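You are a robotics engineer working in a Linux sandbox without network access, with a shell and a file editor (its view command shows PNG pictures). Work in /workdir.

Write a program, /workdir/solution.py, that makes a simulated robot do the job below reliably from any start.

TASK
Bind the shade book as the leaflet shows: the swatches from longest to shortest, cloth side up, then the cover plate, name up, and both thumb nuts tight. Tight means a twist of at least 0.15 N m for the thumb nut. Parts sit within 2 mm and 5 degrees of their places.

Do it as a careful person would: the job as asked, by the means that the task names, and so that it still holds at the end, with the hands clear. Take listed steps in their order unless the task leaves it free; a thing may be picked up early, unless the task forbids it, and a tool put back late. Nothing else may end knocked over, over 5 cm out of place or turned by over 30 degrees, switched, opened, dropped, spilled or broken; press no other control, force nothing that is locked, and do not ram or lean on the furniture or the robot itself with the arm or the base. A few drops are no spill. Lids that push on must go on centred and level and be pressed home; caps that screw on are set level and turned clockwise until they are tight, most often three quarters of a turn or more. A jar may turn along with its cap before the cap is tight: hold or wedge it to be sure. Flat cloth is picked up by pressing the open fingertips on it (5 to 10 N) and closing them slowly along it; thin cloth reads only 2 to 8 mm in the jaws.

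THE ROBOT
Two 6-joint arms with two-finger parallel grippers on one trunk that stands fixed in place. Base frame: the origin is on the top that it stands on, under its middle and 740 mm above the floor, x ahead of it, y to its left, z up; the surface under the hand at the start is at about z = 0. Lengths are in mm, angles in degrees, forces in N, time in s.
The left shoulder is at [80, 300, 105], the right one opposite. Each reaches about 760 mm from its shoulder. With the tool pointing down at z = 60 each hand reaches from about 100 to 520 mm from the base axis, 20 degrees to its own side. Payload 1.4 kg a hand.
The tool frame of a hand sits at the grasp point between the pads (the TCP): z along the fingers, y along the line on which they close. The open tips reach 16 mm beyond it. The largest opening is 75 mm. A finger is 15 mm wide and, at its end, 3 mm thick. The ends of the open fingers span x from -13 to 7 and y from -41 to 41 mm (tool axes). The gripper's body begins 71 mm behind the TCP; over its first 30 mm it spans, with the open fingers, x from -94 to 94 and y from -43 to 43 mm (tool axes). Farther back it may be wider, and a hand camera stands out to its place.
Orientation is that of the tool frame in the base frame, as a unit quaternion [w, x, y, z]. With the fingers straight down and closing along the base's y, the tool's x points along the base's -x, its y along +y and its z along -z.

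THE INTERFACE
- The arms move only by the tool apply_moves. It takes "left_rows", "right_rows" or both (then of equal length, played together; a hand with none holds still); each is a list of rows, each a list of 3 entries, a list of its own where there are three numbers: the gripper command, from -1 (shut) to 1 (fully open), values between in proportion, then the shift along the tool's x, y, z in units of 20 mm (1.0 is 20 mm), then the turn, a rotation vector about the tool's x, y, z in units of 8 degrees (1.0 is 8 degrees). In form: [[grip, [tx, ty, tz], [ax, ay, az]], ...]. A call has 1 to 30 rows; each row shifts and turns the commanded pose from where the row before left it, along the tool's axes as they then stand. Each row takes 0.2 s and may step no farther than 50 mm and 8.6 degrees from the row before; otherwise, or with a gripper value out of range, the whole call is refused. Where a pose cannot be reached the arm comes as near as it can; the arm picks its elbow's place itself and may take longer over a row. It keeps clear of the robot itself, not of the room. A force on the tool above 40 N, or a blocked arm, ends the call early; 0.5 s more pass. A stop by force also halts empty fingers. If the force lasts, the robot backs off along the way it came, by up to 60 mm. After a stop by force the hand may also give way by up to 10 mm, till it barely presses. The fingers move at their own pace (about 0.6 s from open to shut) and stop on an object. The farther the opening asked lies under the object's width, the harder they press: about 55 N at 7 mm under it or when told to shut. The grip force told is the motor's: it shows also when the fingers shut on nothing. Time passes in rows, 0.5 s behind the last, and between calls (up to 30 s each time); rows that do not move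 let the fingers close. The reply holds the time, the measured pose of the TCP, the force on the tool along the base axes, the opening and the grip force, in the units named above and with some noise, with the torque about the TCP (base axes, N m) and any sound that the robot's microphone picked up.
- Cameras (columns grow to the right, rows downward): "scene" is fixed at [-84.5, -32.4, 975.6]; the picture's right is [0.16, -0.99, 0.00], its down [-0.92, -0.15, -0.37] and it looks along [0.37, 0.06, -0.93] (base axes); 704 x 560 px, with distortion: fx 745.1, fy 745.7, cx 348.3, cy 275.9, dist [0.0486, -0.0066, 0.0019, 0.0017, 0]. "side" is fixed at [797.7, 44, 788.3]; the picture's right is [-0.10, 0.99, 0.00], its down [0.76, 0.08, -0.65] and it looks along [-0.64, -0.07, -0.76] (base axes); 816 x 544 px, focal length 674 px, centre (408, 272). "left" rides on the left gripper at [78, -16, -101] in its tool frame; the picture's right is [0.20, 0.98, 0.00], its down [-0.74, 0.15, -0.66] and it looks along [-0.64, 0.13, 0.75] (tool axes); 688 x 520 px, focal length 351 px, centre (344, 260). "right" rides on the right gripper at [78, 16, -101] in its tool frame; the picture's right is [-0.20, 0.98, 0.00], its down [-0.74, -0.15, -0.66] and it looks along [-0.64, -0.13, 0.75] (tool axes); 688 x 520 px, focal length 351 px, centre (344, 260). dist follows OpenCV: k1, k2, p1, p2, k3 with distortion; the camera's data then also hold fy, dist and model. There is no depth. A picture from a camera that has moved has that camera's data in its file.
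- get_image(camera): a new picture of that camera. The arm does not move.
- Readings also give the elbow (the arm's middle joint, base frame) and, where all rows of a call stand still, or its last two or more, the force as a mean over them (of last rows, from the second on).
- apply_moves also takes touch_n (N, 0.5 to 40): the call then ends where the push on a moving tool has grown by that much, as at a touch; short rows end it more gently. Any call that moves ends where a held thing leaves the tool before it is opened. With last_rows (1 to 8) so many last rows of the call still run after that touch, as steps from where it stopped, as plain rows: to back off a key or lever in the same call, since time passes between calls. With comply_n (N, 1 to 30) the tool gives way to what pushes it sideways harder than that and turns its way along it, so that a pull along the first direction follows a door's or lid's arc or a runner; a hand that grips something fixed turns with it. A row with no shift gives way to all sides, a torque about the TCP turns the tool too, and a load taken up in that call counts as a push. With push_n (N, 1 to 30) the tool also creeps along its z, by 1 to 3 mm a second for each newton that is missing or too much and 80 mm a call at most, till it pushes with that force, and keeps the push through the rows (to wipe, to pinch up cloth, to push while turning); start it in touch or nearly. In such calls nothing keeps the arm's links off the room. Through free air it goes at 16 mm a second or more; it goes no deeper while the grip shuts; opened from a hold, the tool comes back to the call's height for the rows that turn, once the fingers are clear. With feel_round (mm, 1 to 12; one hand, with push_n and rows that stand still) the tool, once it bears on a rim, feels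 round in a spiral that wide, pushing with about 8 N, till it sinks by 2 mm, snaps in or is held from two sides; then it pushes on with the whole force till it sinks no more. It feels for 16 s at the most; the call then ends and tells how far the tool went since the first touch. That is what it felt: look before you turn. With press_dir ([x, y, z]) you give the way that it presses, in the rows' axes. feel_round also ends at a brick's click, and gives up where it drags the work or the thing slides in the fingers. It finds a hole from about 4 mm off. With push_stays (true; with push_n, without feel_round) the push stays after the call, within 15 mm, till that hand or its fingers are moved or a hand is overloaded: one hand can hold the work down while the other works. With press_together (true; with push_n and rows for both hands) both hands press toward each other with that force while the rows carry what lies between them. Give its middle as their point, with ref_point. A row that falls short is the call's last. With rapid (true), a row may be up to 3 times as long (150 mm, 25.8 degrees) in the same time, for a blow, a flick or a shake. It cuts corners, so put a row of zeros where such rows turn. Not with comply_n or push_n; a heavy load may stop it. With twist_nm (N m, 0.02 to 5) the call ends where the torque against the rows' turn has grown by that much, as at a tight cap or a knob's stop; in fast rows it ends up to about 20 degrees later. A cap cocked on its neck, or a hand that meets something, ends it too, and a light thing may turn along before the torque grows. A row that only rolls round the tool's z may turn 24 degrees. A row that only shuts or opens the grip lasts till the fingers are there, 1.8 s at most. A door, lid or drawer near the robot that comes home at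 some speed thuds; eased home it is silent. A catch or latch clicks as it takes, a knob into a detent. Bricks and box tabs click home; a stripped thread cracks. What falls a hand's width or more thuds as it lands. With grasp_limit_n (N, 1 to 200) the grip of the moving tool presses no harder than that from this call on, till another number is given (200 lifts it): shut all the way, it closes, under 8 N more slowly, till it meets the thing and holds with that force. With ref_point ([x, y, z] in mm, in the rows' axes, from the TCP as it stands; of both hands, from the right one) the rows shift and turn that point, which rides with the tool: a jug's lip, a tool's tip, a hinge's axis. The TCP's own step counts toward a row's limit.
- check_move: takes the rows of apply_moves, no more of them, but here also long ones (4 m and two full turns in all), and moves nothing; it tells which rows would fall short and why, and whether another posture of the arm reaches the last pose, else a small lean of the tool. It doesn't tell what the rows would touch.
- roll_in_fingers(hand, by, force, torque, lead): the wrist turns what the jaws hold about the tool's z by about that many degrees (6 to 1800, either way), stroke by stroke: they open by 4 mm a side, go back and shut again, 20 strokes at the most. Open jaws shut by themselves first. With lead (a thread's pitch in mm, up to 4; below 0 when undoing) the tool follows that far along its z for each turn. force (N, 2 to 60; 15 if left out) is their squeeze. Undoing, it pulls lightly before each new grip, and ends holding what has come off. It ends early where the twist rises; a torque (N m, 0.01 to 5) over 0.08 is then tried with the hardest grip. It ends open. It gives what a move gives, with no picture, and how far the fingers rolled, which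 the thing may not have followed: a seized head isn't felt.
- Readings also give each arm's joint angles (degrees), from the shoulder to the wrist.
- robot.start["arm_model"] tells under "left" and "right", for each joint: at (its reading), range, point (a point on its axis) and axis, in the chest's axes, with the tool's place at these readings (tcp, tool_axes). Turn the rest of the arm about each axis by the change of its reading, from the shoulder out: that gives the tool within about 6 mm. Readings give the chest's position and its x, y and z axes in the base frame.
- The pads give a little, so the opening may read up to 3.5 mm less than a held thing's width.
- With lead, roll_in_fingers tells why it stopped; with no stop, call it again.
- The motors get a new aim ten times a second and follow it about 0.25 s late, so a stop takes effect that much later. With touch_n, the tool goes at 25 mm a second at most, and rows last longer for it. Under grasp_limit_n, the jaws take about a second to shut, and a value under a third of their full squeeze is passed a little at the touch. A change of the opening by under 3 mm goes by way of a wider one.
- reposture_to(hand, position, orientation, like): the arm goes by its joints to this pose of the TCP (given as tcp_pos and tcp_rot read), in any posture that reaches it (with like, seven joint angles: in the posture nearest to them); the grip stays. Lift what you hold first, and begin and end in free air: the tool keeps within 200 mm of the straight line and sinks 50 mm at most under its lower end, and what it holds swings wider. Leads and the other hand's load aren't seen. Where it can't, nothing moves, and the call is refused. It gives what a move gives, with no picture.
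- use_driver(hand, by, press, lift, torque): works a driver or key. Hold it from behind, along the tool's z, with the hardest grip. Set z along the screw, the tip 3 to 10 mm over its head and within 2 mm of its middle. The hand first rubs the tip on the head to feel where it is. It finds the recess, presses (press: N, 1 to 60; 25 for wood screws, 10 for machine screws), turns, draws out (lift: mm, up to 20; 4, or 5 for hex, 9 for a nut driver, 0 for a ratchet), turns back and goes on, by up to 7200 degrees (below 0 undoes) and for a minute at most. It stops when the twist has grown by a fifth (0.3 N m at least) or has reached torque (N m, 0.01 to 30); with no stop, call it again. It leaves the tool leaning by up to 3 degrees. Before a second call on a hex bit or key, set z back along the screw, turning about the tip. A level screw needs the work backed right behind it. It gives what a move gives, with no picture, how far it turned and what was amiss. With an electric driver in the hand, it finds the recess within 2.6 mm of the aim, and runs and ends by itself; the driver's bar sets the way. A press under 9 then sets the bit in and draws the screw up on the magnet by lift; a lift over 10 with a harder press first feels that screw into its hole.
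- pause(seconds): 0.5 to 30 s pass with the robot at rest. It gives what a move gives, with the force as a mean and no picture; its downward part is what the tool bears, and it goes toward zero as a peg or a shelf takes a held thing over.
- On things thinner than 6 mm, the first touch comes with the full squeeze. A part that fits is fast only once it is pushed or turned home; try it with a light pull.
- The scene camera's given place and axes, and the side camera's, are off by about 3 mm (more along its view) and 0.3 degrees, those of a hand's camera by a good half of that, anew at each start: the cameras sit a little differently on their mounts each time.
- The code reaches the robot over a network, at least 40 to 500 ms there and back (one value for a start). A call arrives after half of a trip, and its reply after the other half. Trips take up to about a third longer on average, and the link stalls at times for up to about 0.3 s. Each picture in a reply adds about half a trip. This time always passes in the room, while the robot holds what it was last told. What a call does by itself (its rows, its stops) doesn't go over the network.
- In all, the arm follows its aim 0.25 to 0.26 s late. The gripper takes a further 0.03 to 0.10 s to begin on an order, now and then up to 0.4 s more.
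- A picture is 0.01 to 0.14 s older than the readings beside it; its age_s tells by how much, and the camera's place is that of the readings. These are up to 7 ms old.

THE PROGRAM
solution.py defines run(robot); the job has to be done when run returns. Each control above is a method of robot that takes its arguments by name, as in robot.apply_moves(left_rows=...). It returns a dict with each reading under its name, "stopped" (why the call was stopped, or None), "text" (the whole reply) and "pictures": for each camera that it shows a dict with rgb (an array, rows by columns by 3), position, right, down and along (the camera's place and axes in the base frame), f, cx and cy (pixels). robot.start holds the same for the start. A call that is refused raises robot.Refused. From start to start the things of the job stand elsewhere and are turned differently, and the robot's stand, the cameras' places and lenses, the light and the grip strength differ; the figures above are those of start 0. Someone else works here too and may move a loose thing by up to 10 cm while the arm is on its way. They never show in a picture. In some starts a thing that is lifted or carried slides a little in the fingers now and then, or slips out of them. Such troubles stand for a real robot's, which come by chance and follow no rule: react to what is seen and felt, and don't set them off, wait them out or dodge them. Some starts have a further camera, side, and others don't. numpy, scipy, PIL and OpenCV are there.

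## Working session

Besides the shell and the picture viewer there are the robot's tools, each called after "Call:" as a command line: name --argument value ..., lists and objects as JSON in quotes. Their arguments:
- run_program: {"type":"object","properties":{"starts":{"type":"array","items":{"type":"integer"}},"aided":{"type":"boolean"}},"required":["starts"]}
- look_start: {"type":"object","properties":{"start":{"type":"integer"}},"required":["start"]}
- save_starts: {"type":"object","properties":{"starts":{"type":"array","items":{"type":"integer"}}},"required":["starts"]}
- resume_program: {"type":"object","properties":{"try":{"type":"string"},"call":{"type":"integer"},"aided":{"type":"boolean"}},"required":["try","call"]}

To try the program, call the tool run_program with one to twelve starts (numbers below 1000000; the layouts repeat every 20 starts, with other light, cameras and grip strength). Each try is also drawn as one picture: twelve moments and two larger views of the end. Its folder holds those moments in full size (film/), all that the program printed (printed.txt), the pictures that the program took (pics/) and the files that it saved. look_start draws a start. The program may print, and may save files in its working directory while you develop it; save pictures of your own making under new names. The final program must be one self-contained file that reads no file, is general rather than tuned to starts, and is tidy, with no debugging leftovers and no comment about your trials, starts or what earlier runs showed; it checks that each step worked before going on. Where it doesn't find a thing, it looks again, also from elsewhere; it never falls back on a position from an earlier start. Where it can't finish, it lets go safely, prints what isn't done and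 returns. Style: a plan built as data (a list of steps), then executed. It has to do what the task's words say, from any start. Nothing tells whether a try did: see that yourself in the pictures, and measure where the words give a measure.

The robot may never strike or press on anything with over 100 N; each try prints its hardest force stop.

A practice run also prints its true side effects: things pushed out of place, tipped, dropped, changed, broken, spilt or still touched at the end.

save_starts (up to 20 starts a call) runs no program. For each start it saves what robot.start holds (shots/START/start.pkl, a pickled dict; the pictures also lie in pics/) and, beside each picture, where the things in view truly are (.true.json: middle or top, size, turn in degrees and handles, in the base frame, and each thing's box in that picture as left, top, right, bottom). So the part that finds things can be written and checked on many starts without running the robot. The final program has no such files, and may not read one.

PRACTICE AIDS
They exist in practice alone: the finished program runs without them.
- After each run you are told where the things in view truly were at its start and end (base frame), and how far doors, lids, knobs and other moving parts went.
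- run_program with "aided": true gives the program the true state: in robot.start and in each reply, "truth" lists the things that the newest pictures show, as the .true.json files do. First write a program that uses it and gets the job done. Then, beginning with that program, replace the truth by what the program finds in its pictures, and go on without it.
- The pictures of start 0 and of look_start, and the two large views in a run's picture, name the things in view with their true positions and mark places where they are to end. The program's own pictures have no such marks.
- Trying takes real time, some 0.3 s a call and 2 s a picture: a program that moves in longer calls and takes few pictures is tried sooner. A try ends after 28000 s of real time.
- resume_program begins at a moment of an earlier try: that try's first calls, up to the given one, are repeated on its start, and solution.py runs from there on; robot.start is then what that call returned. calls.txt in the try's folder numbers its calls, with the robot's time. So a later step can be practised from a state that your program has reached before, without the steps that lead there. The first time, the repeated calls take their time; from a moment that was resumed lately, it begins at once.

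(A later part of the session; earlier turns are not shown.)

Call:
run_program --starts '[130,131,132,133,134,135,136,137,138,139,140,141]'

```text
start 130: the program ran to its end; ended at 1217 s after 486 calls; force stops 0; side effects: none; picture: runs/028_start130/film.png
truly, at the start (base frame, mm): blue swatch middle [337.0, -110.0, 22.0], turned -90.0 degrees; red swatch middle [348.0, 360.0, 22.0], turned -90.0 degrees; green swatch middle [359.0, 180.0, 22.0], turned -90.0 degrees; black swatch middle [405.0, 270.0, 22.0], turned -90.0 degrees; yellow swatch middle [416.0, -20.0, 22.0], turned -90.0 degrees; pink swatch middle [256.0, -20.0, 22.0], turned -90.0 degrees; teal swatch middle [247.0, 270.0, 22.0], turned -90.0 degrees; cover plate middle [424.0, -200.0, 22.0], turned -90.0 degrees; thumb nut middle [195.0, -226.0, 18.0], turned -51.0 degrees; thumb nut middle [143.0, -77.0, 7.0], turned 84.0 degrees; shade book back middle [335.0, 80.0, 34.0], turned -90.0 degrees; shade book board middle [340.0, 80.0, 10.0], turned -90.0 degrees; shade book leaflet middle [615.0, 80.0, 133.0], turned -90.0 degrees
truly, at the end (base frame, mm): blue swatch middle [337.0, 80.0, 24.0], turned -91.0 degrees; red swatch middle [348.0, 80.0, 27.0], turned -91.0 degrees; green swatch middle [360.0, 80.0, 30.0], turned -91.0 degrees; black swatch middle [371.0, 80.0, 33.0], turned -91.0 degrees; yellow swatch middle [382.0, 80.0, 36.0], turned -91.0 degrees; pink swatch middle [392.0, 80.0, 39.0], turned -91.0 degrees; teal swatch middle [404.0, 80.0, 42.0], turned -91.0 degrees; cover plate middle [415.0, 80.0, 46.0], turned -91.0 degrees; thumb nut middle [441.0, 79.0, 55.0], turned -111.0 degrees; thumb nut middle [389.0, 79.0, 55.0], turned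 46.0 degrees; shade book back middle [336.0, 80.0, 34.0], turned -91.0 degrees; shade book board middle [340.0, 80.0, 10.0], turned -90.0 degrees
bind red - stopped in row 8 (left hand): the held thing left the tool; the commanded pose is now the measured one
The book is bound and both nuts are tight.

start 131: the program ran to its end; ended at 935 s after 459 calls; force stops 0; side effects: none; picture: runs/028_start131/film.png
truly, at the start (base frame, mm): blue swatch middle [337.0, -210.0, 22.0], turned -90.0 degrees; red swatch middle [348.0, 260.0, 22.0], turned -90.0 degrees; green swatch middle [359.0, 80.0, 22.0], turned -90.0 degrees; black swatch middle [405.0, 170.0, 22.0], turned -90.0 degrees; yellow swatch middle [416.0, -120.0, 22.0], turned -90.0 degrees; pink swatch middle [256.0, -120.0, 22.0], turned -90.0 degrees; teal swatch middle [247.0, 170.0, 22.0], turned -90.0 degrees; cover plate middle [424.0, -300.0, 22.0], turned -90.0 degrees; thumb nut middle [161.0, -107.0, 7.0], turned -83.0 degrees; thumb nut middle [323.0, -294.0, 18.0], turned 108.0 degrees; shade book back middle [335.0, -20.0, 34.0], turned -90.0 degrees; shade book board middle [340.0, -20.0, 10.0], turned -90.0 degrees; shade book leaflet middle [615.0, -20.0, 133.0], turned -90.0 degrees
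truly, at the end (base frame, mm): blue swatch middle [335.0, -21.0, 24.0], turned -90.0 degrees; red swatch middle [346.0, -20.0, 27.0], turned -91.0 degrees; green swatch middle [357.0, -20.0, 30.0], turned -91.0 degrees; black swatch middle [368.0, -20.0, 33.0], turned -91.0 degrees; yellow swatch middle [379.0, -20.0, 36.0], turned -91.0 degrees; pink swatch middle [390.0, -21.0, 39.0], turned -91.0 degrees; teal swatch middle [401.0, -21.0, 42.0], turned -90.0 degrees; cover plate middle [413.0, -21.0, 46.0], turned -90.0 degrees; thumb nut middle [387.0, -21.0, 55.0], turned -150.0 degrees; thumb nut middle [439.0, -21.0, 55.0], turned 48.0 degrees; shade book back middle [334.0, -20.0, 34.0], turned -91.0 degrees; shade book board middle [340.0, -20.0, 10.0], turned -90.0 degrees
The book is bound and both nuts are tight.

start 132: the program ran to its end; ended at 987 s after 470 calls; force stops 0; side effects: none; picture: runs/028_start132/film.png
truly, at the start (base frame, mm): blue swatch middle [337.0, -110.0, 22.0], turned -90.0 degrees; red swatch middle [348.0, 360.0, 22.0], turned -90.0 degrees; green swatch middle [359.0, 180.0, 22.0], turned -90.0 degrees; black swatch middle [405.0, 270.0, 22.0], turned -90.0 degrees; yellow swatch middle [416.0, -20.0, 22.0], turned -90.0 degrees; pink swatch middle [256.0, -20.0, 22.0], turned -90.0 degrees; teal swatch middle [247.0, 270.0, 22.0], turned -90.0 degrees; cover plate middle [424.0, -200.0, 22.0], turned -90.0 degrees; thumb nut middle [261.0, -269.0, 7.0], turned -127.0 degrees; thumb nut middle [150.0, -168.0, 7.0], turned 67.0 degrees; shade book back middle [335.0, 80.0, 34.0], turned -90.0 degrees; shade book board middle [340.0, 80.0, 10.0], turned -90.0 degrees; shade book leaflet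 middle [614.0, 77.0, 133.0], turned -90.0 degrees
truly, at the end (base frame, mm): blue swatch middle [336.0, 80.0, 24.0], turned -90.0 degrees; red swatch middle [347.0, 80.0, 27.0], turned -90.0 degrees; green swatch middle [358.0, 80.0, 30.0], turned -90.0 degrees; black swatch middle [369.0, 80.0, 33.0], turned -90.0 degrees; yellow swatch middle [380.0, 80.0, 36.0], turned -91.0 degrees; pink swatch middle [391.0, 80.0, 39.0], turned -90.0 degrees; teal swatch middle [402.0, 80.0, 42.0], turned -90.0 degrees; cover plate middle [413.0, 80.0, 46.0], turned -90.0 degrees; thumb nut middle [439.0, 79.0, 55.0], turned 117.0 degrees; thumb nut middle [387.0, 80.0, 55.0], turned -136.0 degrees; shade book back middle [334.0, 80.0, 34.0], turned -90.0 degrees; shade book board middle [340.0, 80.0, 10.0], turned -90.0 degrees
The book is bound and both nuts are tight.

start 133: the program ran to its end; ended at 1160 s after 550 calls; force stops 0; side effects: none; picture: runs/028_start133/film.png
truly, at the start (base frame, mm): blue swatch middle [337.0, -210.0, 22.0], turned -90.0 degrees; red swatch middle [348.0, 260.0, 22.0], turned -90.0 degrees; green swatch middle [359.0, 80.0, 22.0], turned -90.0 degrees; black swatch middle [405.0, 170.0, 22.0], turned -90.0 degrees; yellow swatch middle [416.0, -120.0, 22.0], turned -90.0 degrees; pink swatch middle [256.0, -120.0, 22.0], turned -90.0 degrees; teal swatch middle [247.0, 170.0, 22.0], turned -90.0 degrees; cover plate middle [424.0, -300.0, 22.0], turned -90.0 degrees; thumb nut middle [148.0, -163.0, 7.0], turned 9.0 degrees; thumb nut middle [137.0, -314.0, 7.0], turned 147.0 degrees; shade book back middle [335.0, -20.0, 34.0], turned -90.0 degrees; shade book board middle [340.0, -20.0, 10.0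], turned -90.0 degrees; shade book leaflet middle [615.0, -39.0, 133.0], turned -91.0 degrees
truly, at the end (base frame, mm): blue swatch middle [337.0, -21.0, 24.0], turned -90.0 degrees; red swatch middle [348.0, -20.0, 27.0], turned -91.0 degrees; green swatch middle [359.0, -20.0, 30.0], turned -91.0 degrees; black swatch middle [370.0, -20.0, 33.0], turned -91.0 degrees; yellow swatch middle [381.0, -21.0, 36.0], turned -90.0 degrees; pink swatch middle [392.0, -21.0, 39.0], turned -91.0 degrees; teal swatch middle [403.0, -21.0, 42.0], turned -91.0 degrees; cover plate middle [413.0, -21.0, 46.0], turned -90.0 degrees; thumb nut middle [388.0, -21.0, 55.0], turned -83.0 degrees; thumb nut middle [440.0, -21.0, 55.0], turned 92.0 degrees
bind blue - stopped in row 8 (right hand): the held thing left the tool; the commanded pose is now the measured one
fasten far - stopped in row 8 (right hand): the held thing left the tool; the commanded pose is now the measured one
The book is bound and both nuts are tight.

start 134: the program ran to its end; ended at 1090 s after 478 calls; force stops 0; side effects: none; picture: runs/028_start134/film.png
truly, at the start (base frame, mm): blue swatch middle [337.0, -210.0, 22.0], turned -90.0 degrees; red swatch middle [348.0, 260.0, 22.0], turned -90.0 degrees; green swatch middle [359.0, 80.0, 22.0], turned -90.0 degrees; black swatch middle [405.0, 170.0, 22.0], turned -90.0 degrees; yellow swatch middle [416.0, -120.0, 22.0], turned -90.0 degrees; pink swatch middle [256.0, -120.0, 22.0], turned -90.0 degrees; teal swatch middle [247.0, 170.0, 22.0], turned -90.0 degrees; cover plate middle [424.0, -300.0, 22.0], turned -90.0 degrees; thumb nut middle [220.0, -396.0, 7.0], turned 100.0 degrees; thumb nut middle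 [151.0, -304.0, 7.0], turned 89.0 degrees; shade book back middle [335.0, -20.0, 34.0], turned -90.0 degrees; shade book board middle [340.0, -20.0, 10.0], turned -90.0 degrees; shade book leaflet middle [615.0, -20.0, 133.0], turned -90.0 degrees
truly, at the end (base frame, mm): blue swatch middle [336.0, -20.0, 24.0], turned -91.0 degrees; red swatch middle [347.0, -20.0, 27.0], turned -91.0 degrees; green swatch middle [358.0, -20.0, 30.0], turned -91.0 degrees; black swatch middle [369.0, -20.0, 33.0], turned -91.0 degrees; yellow swatch middle [380.0, -20.0, 36.0], turned -90.0 degrees; pink swatch middle [391.0, -20.0, 39.0], turned -90.0 degrees; teal swatch middle [402.0, -20.0, 42.0], turned -91.0 degrees; cover plate middle [413.0, -21.0, 46.0], turned -90.0 degrees; thumb nut middle [439.0, -21.0, 55.0], turned 97.0 degrees; thumb nut middle [387.0, -21.0, 55.0], turned 34.0 degrees; shade book back middle [334.0, -20.0, 34.0], turned -91.0 degrees; shade book board middle [340.0, -20.0, 10.0], turned -90.0 degrees
The book is bound and both nuts are tight.

start 135: the program ran to its end; ended at 1034 s after 493 calls; force stops 0; side effects: none; picture: runs/028_start135/film.png
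truly, at the start (base frame, mm): blue swatch middle [337.0, -210.0, 22.0], turned -90.0 degrees; red swatch middle [348.0, 260.0, 22.0], turned -90.0 degrees; green swatch middle [359.0, 80.0, 22.0], turned -90.0 degrees; black swatch middle [405.0, 170.0, 22.0], turned -90.0 degrees; yellow swatch middle [416.0, -120.0, 22.0], turned -90.0 degrees; pink swatch middle [256.0, -120.0, 22.0], turned -90.0 degrees; teal swatch middle [247.0, 170.0, 22.0], turned -90.0 degrees; cover plate middle [424.0, -300.0, 22.0], turned -90.0 degrees; thumb nut middle [461.0, -384.0, 7.0], turned -70.0 degrees; thumb nut middle [146.0, -228.0, 7.0], turned -126.0 degrees; shade book back middle [335.0, -20.0, 34.0], turned -90.0 degrees; shade book board middle [340.0, -20.0, 10.0], turned -90.0 degrees; shade book leaflet middle [615.0, -20.0, 133.0], turned -90.0 degrees
truly, at the end (base frame, mm): blue swatch middle [336.0, -20.0, 24.0], turned -90.0 degrees; red swatch middle [347.0, -20.0, 27.0], turned -91.0 degrees; green swatch middle [358.0, -19.0, 30.0], turned -91.0 degrees; black swatch middle [369.0, -20.0, 33.0], turned -91.0 degrees; yellow swatch middle [380.0, -20.0, 36.0], turned -91.0 degrees; pink swatch middle [391.0, -20.0, 39.0], turned -91.0 degrees; teal swatch middle [402.0, -20.0, 42.0], turned -91.0 degrees; cover plate middle [413.0, -21.0, 46.0], turned -90.0 degrees; thumb nut middle [439.0, -21.0, 55.0], turned -128.0 degrees; thumb nut middle [387.0, -21.0, 55.0], turned -174.0 degrees; shade book back middle [334.0, -20.0, 34.0], turned -91.0 degrees; shade book board middle [340.0, -20.0, 10.0], turned -90.0 degrees
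The book is bound and both nuts are tight.

start 136: the program ran to its end; ended at 1121 s after 526 calls; force stops 0; side effects: none; picture: runs/028_start136/film.png
truly, at the start (base frame, mm): blue swatch middle [337.0, -160.0, 22.0], turned -90.0 degrees; red swatch middle [348.0, 310.0, 22.0], turned -90.0 degrees; green swatch middle [359.0, 130.0, 22.0], turned -90.0 degrees; black swatch middle [405.0, 220.0, 22.0], turned -90.0 degrees; yellow swatch middle [416.0, -70.0, 22.0], turned -90.0 degrees; pink swatch middle [256.0, -70.0, 22.0], turned -90.0 degrees; teal swatch middle [247.0, 220.0, 22.0], turned -90.0 degrees; cover plate middle [424.0, -250.0, 22.0], turned -90.0 degrees; thumb nut middle [339.0, -244.0, 18.0], turned -115.0 degrees; thumb nut middle [249.0, -310.0, 9.0], turned -70.0 degrees; shade book back middle [335.0, 30.0, 34.0], turned -90.0 degrees; shade book board middle [340.0, 30.0, 10.0], turned -90.0 degrees; shade book leaflet middle [616.0, 22.0, 133.0], turned -89.0 degrees
truly, at the end (base frame, mm): blue swatch middle [336.0, 30.0, 24.0], turned -90.0 degrees; red swatch middle [346.0, 30.0, 27.0], turned -90.0 degrees; green swatch middle [358.0, 30.0, 30.0], turned -91.0 degrees; black swatch middle [369.0, 30.0, 33.0], turned -90.0 degrees; yellow swatch middle [379.0, 30.0, 36.0], turned -90.0 degrees; pink swatch middle [390.0, 30.0, 39.0], turned -91.0 degrees; teal swatch middle [401.0, 30.0, 42.0], turned -90.0 degrees; cover plate middle [413.0, 29.0, 46.0], turned -91.0 degrees; thumb nut middle [439.0, 29.0, 55.0], turned 161.0 degrees; thumb nut middle [387.0, 29.0, 55.0], turned -5.0 degrees; shade book back middle [334.0, 30.0, 34.0], turned -91.0 degrees; shade book board middle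 [340.0, 30.0, 10.0], turned -90.0 degrees
fasten near - the nut cannot be made out for sure
fasten near - the nut has slid in the fingers
The book is bound and both nuts are tight.

start 137: the program ran to its end; ended at 1057 s after 526 calls; force stops 0; side effects: none; picture: runs/028_start137/film.png
truly, at the start (base frame, mm): blue swatch middle [337.0, -210.0, 22.0], turned -90.0 degrees; red swatch middle [348.0, 260.0, 22.0], turned -90.0 degrees; green swatch middle [359.0, 80.0, 22.0], turned -90.0 degrees; black swatch middle [405.0, 170.0, 22.0], turned -90.0 degrees; yellow swatch middle [416.0, -120.0, 22.0], turned -90.0 degrees; pink swatch middle [256.0, -120.0, 22.0], turned -90.0 degrees; teal swatch middle [247.0, 170.0, 22.0], turned -90.0 degrees; cover plate middle [424.0, -300.0, 22.0], turned -90.0 degrees; thumb nut middle [227.0, -392.0, 7.0], turned -9.0 degrees; thumb nut middle [146.0, -322.0, 7.0], turned 32.0 degrees; shade book back middle [335.0, -20.0, 34.0], turned -90.0 degrees; shade book board middle [340.0, -20.0, 10.0], turned -90.0 degrees; shade book leaflet middle [621.0, -24.0, 133.0], turned -90.0 degrees
truly, at the end (base frame, mm): blue swatch middle [337.0, -21.0, 24.0], turned -90.0 degrees; red swatch middle [348.0, -20.0, 27.0], turned -90.0 degrees; green swatch middle [359.0, -21.0, 30.0], turned -90.0 degrees; black swatch middle [370.0, -20.0, 33.0], turned -91.0 degrees; yellow swatch middle [381.0, -20.0, 36.0], turned -90.0 degrees; pink swatch middle [392.0, -20.0, 39.0], turned -91.0 degrees; teal swatch middle [403.0, -20.0, 42.0], turned -91.0 degrees; cover plate middle [414.0, -21.0, 46.0], turned -89.0 degrees; thumb nut middle [388.0, -21.0, 55.0], turned -35.0 degrees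; thumb nut middle [440.0, -21.0, 55.0], turned -107.0 degrees; shade book back middle [335.0, -20.0, 34.0], turned -91.0 degrees; shade book board middle [340.0, -20.0, 10.0], turned -90.0 degrees
The book is bound and both nuts are tight.

start 138: the program ran to its end; ended at 1021 s after 493 calls; force stops 0; side effects: none; picture: runs/028_start138/film.png
truly, at the start (base frame, mm): blue swatch middle [337.0, -210.0, 22.0], turned -90.0 degrees; red swatch middle [348.0, 260.0, 22.0], turned -90.0 degrees; green swatch middle [359.0, 80.0, 22.0], turned -90.0 degrees; black swatch middle [405.0, 170.0, 22.0], turned -90.0 degrees; yellow swatch middle [416.0, -120.0, 22.0], turned -90.0 degrees; pink swatch middle [256.0, -120.0, 22.0], turned -90.0 degrees; teal swatch middle [247.0, 170.0, 22.0], turned -90.0 degrees; cover plate middle [424.0, -300.0, 22.0], turned -90.0 degrees; thumb nut middle [171.0, -375.0, 7.0], turned -158.0 degrees; thumb nut middle [475.0, -362.0, 9.0], turned -55.0 degrees; shade book back middle [335.0, -20.0, 34.0], turned -90.0 degrees; shade book board middle [340.0, -20.0, 10.0], turned -90.0 degrees; shade book leaflet middle [618.0, -25.0, 133.0], turned -89.0 degrees
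truly, at the end (base frame, mm): blue swatch middle [337.0, -21.0, 24.0], turned -90.0 degrees; red swatch middle [348.0, -20.0, 27.0], turned -90.0 degrees; green swatch middle [359.0, -20.0, 30.0], turned -90.0 degrees; black swatch middle [370.0, -20.0, 33.0], turned -90.0 degrees; yellow swatch middle [381.0, -20.0, 36.0], turned -90.0 degrees; pink swatch middle [392.0, -20.0, 39.0], turned -90.0 degrees; teal swatch middle [403.0, -21.0, 42.0], turned -91.0 degrees; cover plate middle [413.0, -21.0, 46.0], turned -90.0 degrees; thumb nut middle [440.0, -21.0, 55.0], turned -167.0 degrees; thumb nut middle [388.0, -21.0, 55.0], turned 130.0 degrees; shade book back middle [335.0, -20.0, 34.0], turned -91.0 degrees
The book is bound and both nuts are tight.

start 139: the program ran to its end; ended at 1209 s after 507 calls; force stops 0; side effects: none; picture: runs/028_start139/film.png
truly, at the start (base frame, mm): blue swatch middle [337.0, -110.0, 22.0], turned -90.0 degrees; red swatch middle [348.0, 360.0, 22.0], turned -90.0 degrees; green swatch middle [359.0, 180.0, 22.0], turned -90.0 degrees; black swatch middle [405.0, 270.0, 22.0], turned -90.0 degrees; yellow swatch middle [416.0, -20.0, 22.0], turned -90.0 degrees; pink swatch middle [256.0, -20.0, 22.0], turned -90.0 degrees; teal swatch middle [247.0, 270.0, 22.0], turned -90.0 degrees; cover plate middle [424.0, -200.0, 22.0], turned -90.0 degrees; thumb nut middle [185.0, -214.0, 18.0], turned 94.0 degrees; thumb nut middle [315.0, -259.0, 11.0], turned 28.0 degrees; shade book back middle [335.0, 80.0, 34.0], turned -90.0 degrees; shade book board middle [340.0, 80.0, 10.0], turned -90.0 degrees; shade book leaflet middle [625.0, 75.0, 133.0], turned -90.0 degrees
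truly, at the end (base frame, mm): blue swatch middle [335.0, 80.0, 24.0], turned -91.0 degrees; red swatch middle [346.0, 80.0, 27.0], turned -90.0 degrees; green swatch middle [357.0, 80.0, 30.0], turned -91.0 degrees; black swatch middle [368.0, 80.0, 33.0], turned -91.0 degrees; yellow swatch middle [379.0, 80.0, 36.0], turned -90.0 degrees; pink swatch middle [390.0, 80.0, 39.0], turned -91.0 degrees; teal swatch middle [401.0, 80.0, 42.0], turned -91.0 degrees; cover plate middle [413.0, 79.0, 46.0], turned -91.0 degrees; thumb nut middle [439.0, 79.0, 55.0], turned 26.0 degrees; thumb nut middle [387.0, 79.0, 55.0], turned 171.0 degrees; shade book back middle [334.0, 80.0, 34.0], turned -90.0 degrees; shade book board middle [340.0, 80.0, 10.0], turned -90.0 degrees
fasten near - the nut cannot be made out for sure
The book is bound and both nuts are tight.

start 140: the program ran to its end; ended at 1063 s after 552 calls; force stops 0; side effects: none; picture: runs/028_start140/film.png
truly, at the start (base frame, mm): blue swatch middle [287.0, -160.0, 22.0], turned -90.0 degrees; red swatch middle [298.0, 310.0, 22.0], turned -90.0 degrees; green swatch middle [309.0, 130.0, 22.0], turned -90.0 degrees; black swatch middle [355.0, 220.0, 22.0], turned -90.0 degrees; yellow swatch middle [366.0, -70.0, 22.0], turned -90.0 degrees; pink swatch middle [206.0, -70.0, 22.0], turned -90.0 degrees; teal swatch middle [197.0, 220.0, 22.0], turned -90.0 degrees; cover plate middle [374.0, -250.0, 22.0], turned -90.0 degrees; thumb nut middle [132.0, -217.0, 18.0], turned 0.0 degrees; thumb nut middle [282.0, -314.0, 12.0], turned 176.0 degrees; shade book leaflet middle [572.0, 47.0, 133.0], turned -90.0 degrees; shade book back middle [285.0, 30.0, 34.0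], turned -90.0 degrees; shade book board middle [290.0, 30.0, 10.0], turned -90.0 degrees
truly, at the end (base frame, mm): blue swatch middle [286.0, 30.0, 24.0], turned -90.0 degrees; red swatch middle [297.0, 31.0, 27.0], turned -90.0 degrees; green swatch middle [308.0, 31.0, 30.0], turned -91.0 degrees; black swatch middle [319.0, 31.0, 33.0], turned -91.0 degrees; yellow swatch middle [330.0, 30.0, 36.0], turned -90.0 degrees; pink swatch middle [341.0, 31.0, 39.0], turned -91.0 degrees; teal swatch middle [352.0, 30.0, 42.0], turned -90.0 degrees; cover plate middle [363.0, 30.0, 46.0], turned -89.0 degrees; thumb nut middle [389.0, 30.0, 55.0], turned -77.0 degrees; thumb nut middle [337.0, 30.0, 55.0], turned -8.0 degrees; shade book back middle [284.0, 31.0, 34.0], turned -90.0 degrees; shade book board middle [290.0, 30.0, 10.0], turned -90.0 degrees
The book is bound and both nuts are tight.

start 141: the program ran to its end; ended at 1007 s after 496 calls; force stops 0; side effects: none; picture: runs/028_start141/film.png
truly, at the start (base frame, mm): blue swatch middle [287.0, -210.0, 22.0], turned -90.0 degrees; red swatch middle [298.0, 260.0, 22.0], turned -90.0 degrees; green swatch middle [309.0, 80.0, 22.0], turned -90.0 degrees; black swatch middle [355.0, 170.0, 22.0], turned -90.0 degrees; yellow swatch middle [366.0, -120.0, 22.0], turned -90.0 degrees; pink swatch middle [206.0, -120.0, 22.0], turned -90.0 degrees; teal swatch middle [197.0, 170.0, 22.0], turned -90.0 degrees; cover plate middle [374.0, -300.0, 22.0], turned -90.0 degrees; thumb nut middle [270.0, -364.0, 7.0], turned 61.0 degrees; thumb nut middle [184.0, -398.0, 7.0], turned 85.0 degrees; shade book leaflet middle [568.0, -44.0, 133.0], turned -91.0 degrees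; shade book back middle [285.0, -20.0, 34.0], turned -90.0 degrees; shade book board middle [290.0, -20.0, 10.0], turned -90.0 degrees
truly, at the end (base frame, mm): blue swatch middle [288.0, -20.0, 24.0], turned -91.0 degrees; red swatch middle [299.0, -20.0, 27.0], turned -91.0 degrees; green swatch middle [310.0, -20.0, 30.0], turned -91.0 degrees; black swatch middle [321.0, -20.0, 33.0], turned -91.0 degrees; yellow swatch middle [332.0, -20.0, 36.0], turned -91.0 degrees; pink swatch middle [343.0, -21.0, 39.0], turned -91.0 degrees; teal swatch middle [354.0, -20.0, 42.0], turned -91.0 degrees; cover plate middle [365.0, -21.0, 46.0], turned -90.0 degrees; thumb nut middle [339.0, -21.0, 55.0], turned 24.0 degrees; thumb nut middle [391.0, -21.0, 55.0], turned 94.0 degrees; shade book back middle [286.0, -20.0, 34.0], turned -91.0 degrees; shade book board middle [290.0, -20.0, 10.0], turned -90.0 degrees
fasten near - the nut has slid in the fingers
The book is bound and both nuts are tight.
```

```bash
cd /workdir; ls; ls runs 2>/dev/null | tail -30; wc -l src/*.py; cat dev/final.py
```

```text
dev
pics
runs
shots
solution.py
src
start0
summ.py
026_start112
026_start113
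026_start114
026_start115
026_start116
026_start117
026_start118
026_start119
026_start120
026_start121
026_start122
026_start123
027_start124
027_start125
027_start126
027_start127
027_start128
027_start129
028_start130
028_start131
028_start132
028_start133
028_start134
028_start135
028_start136
028_start137
028_start138
028_start139
028_start140
028_start141
    65 src/dbg.py
   185 src/p1_geometry.py
   486 src/p2_vision.py
   339 src/p3_arm.py
   275 src/p4_job.py
   269 src/p5_plates.py
   334 src/p6_nuts.py
    64 src/p7_plan.py
  2017 total
import glob,ast,re
src=''.join(open(f).read() for f in sorted(glob.glob('/workdir/src/p[0-9]_*.py')))
L=src.split('\n'); drop=set()
for n in ast.walk(ast.parse(src)):
    if isinstance(n,ast.Expr) and isinstance(n.value,ast.Call) and getattr(n.value.func,'id','') in('note','checkpoint'): drop|=set(range(n.lineno-1,n.end_lineno))
    if isinstance(n,ast.Assign) and ast.unparse(n.targets[0]) in('view.fit','view.held'): drop.add(n.lineno-1)
out='\n'.join(l for i,l in enumerate(L) if i not in drop); ast.parse(out); open('/workdir/solution.py','w').write(out)
print(len(out.split('\n')),'lines; longest',max(map(len,out.split('\n'))))
```

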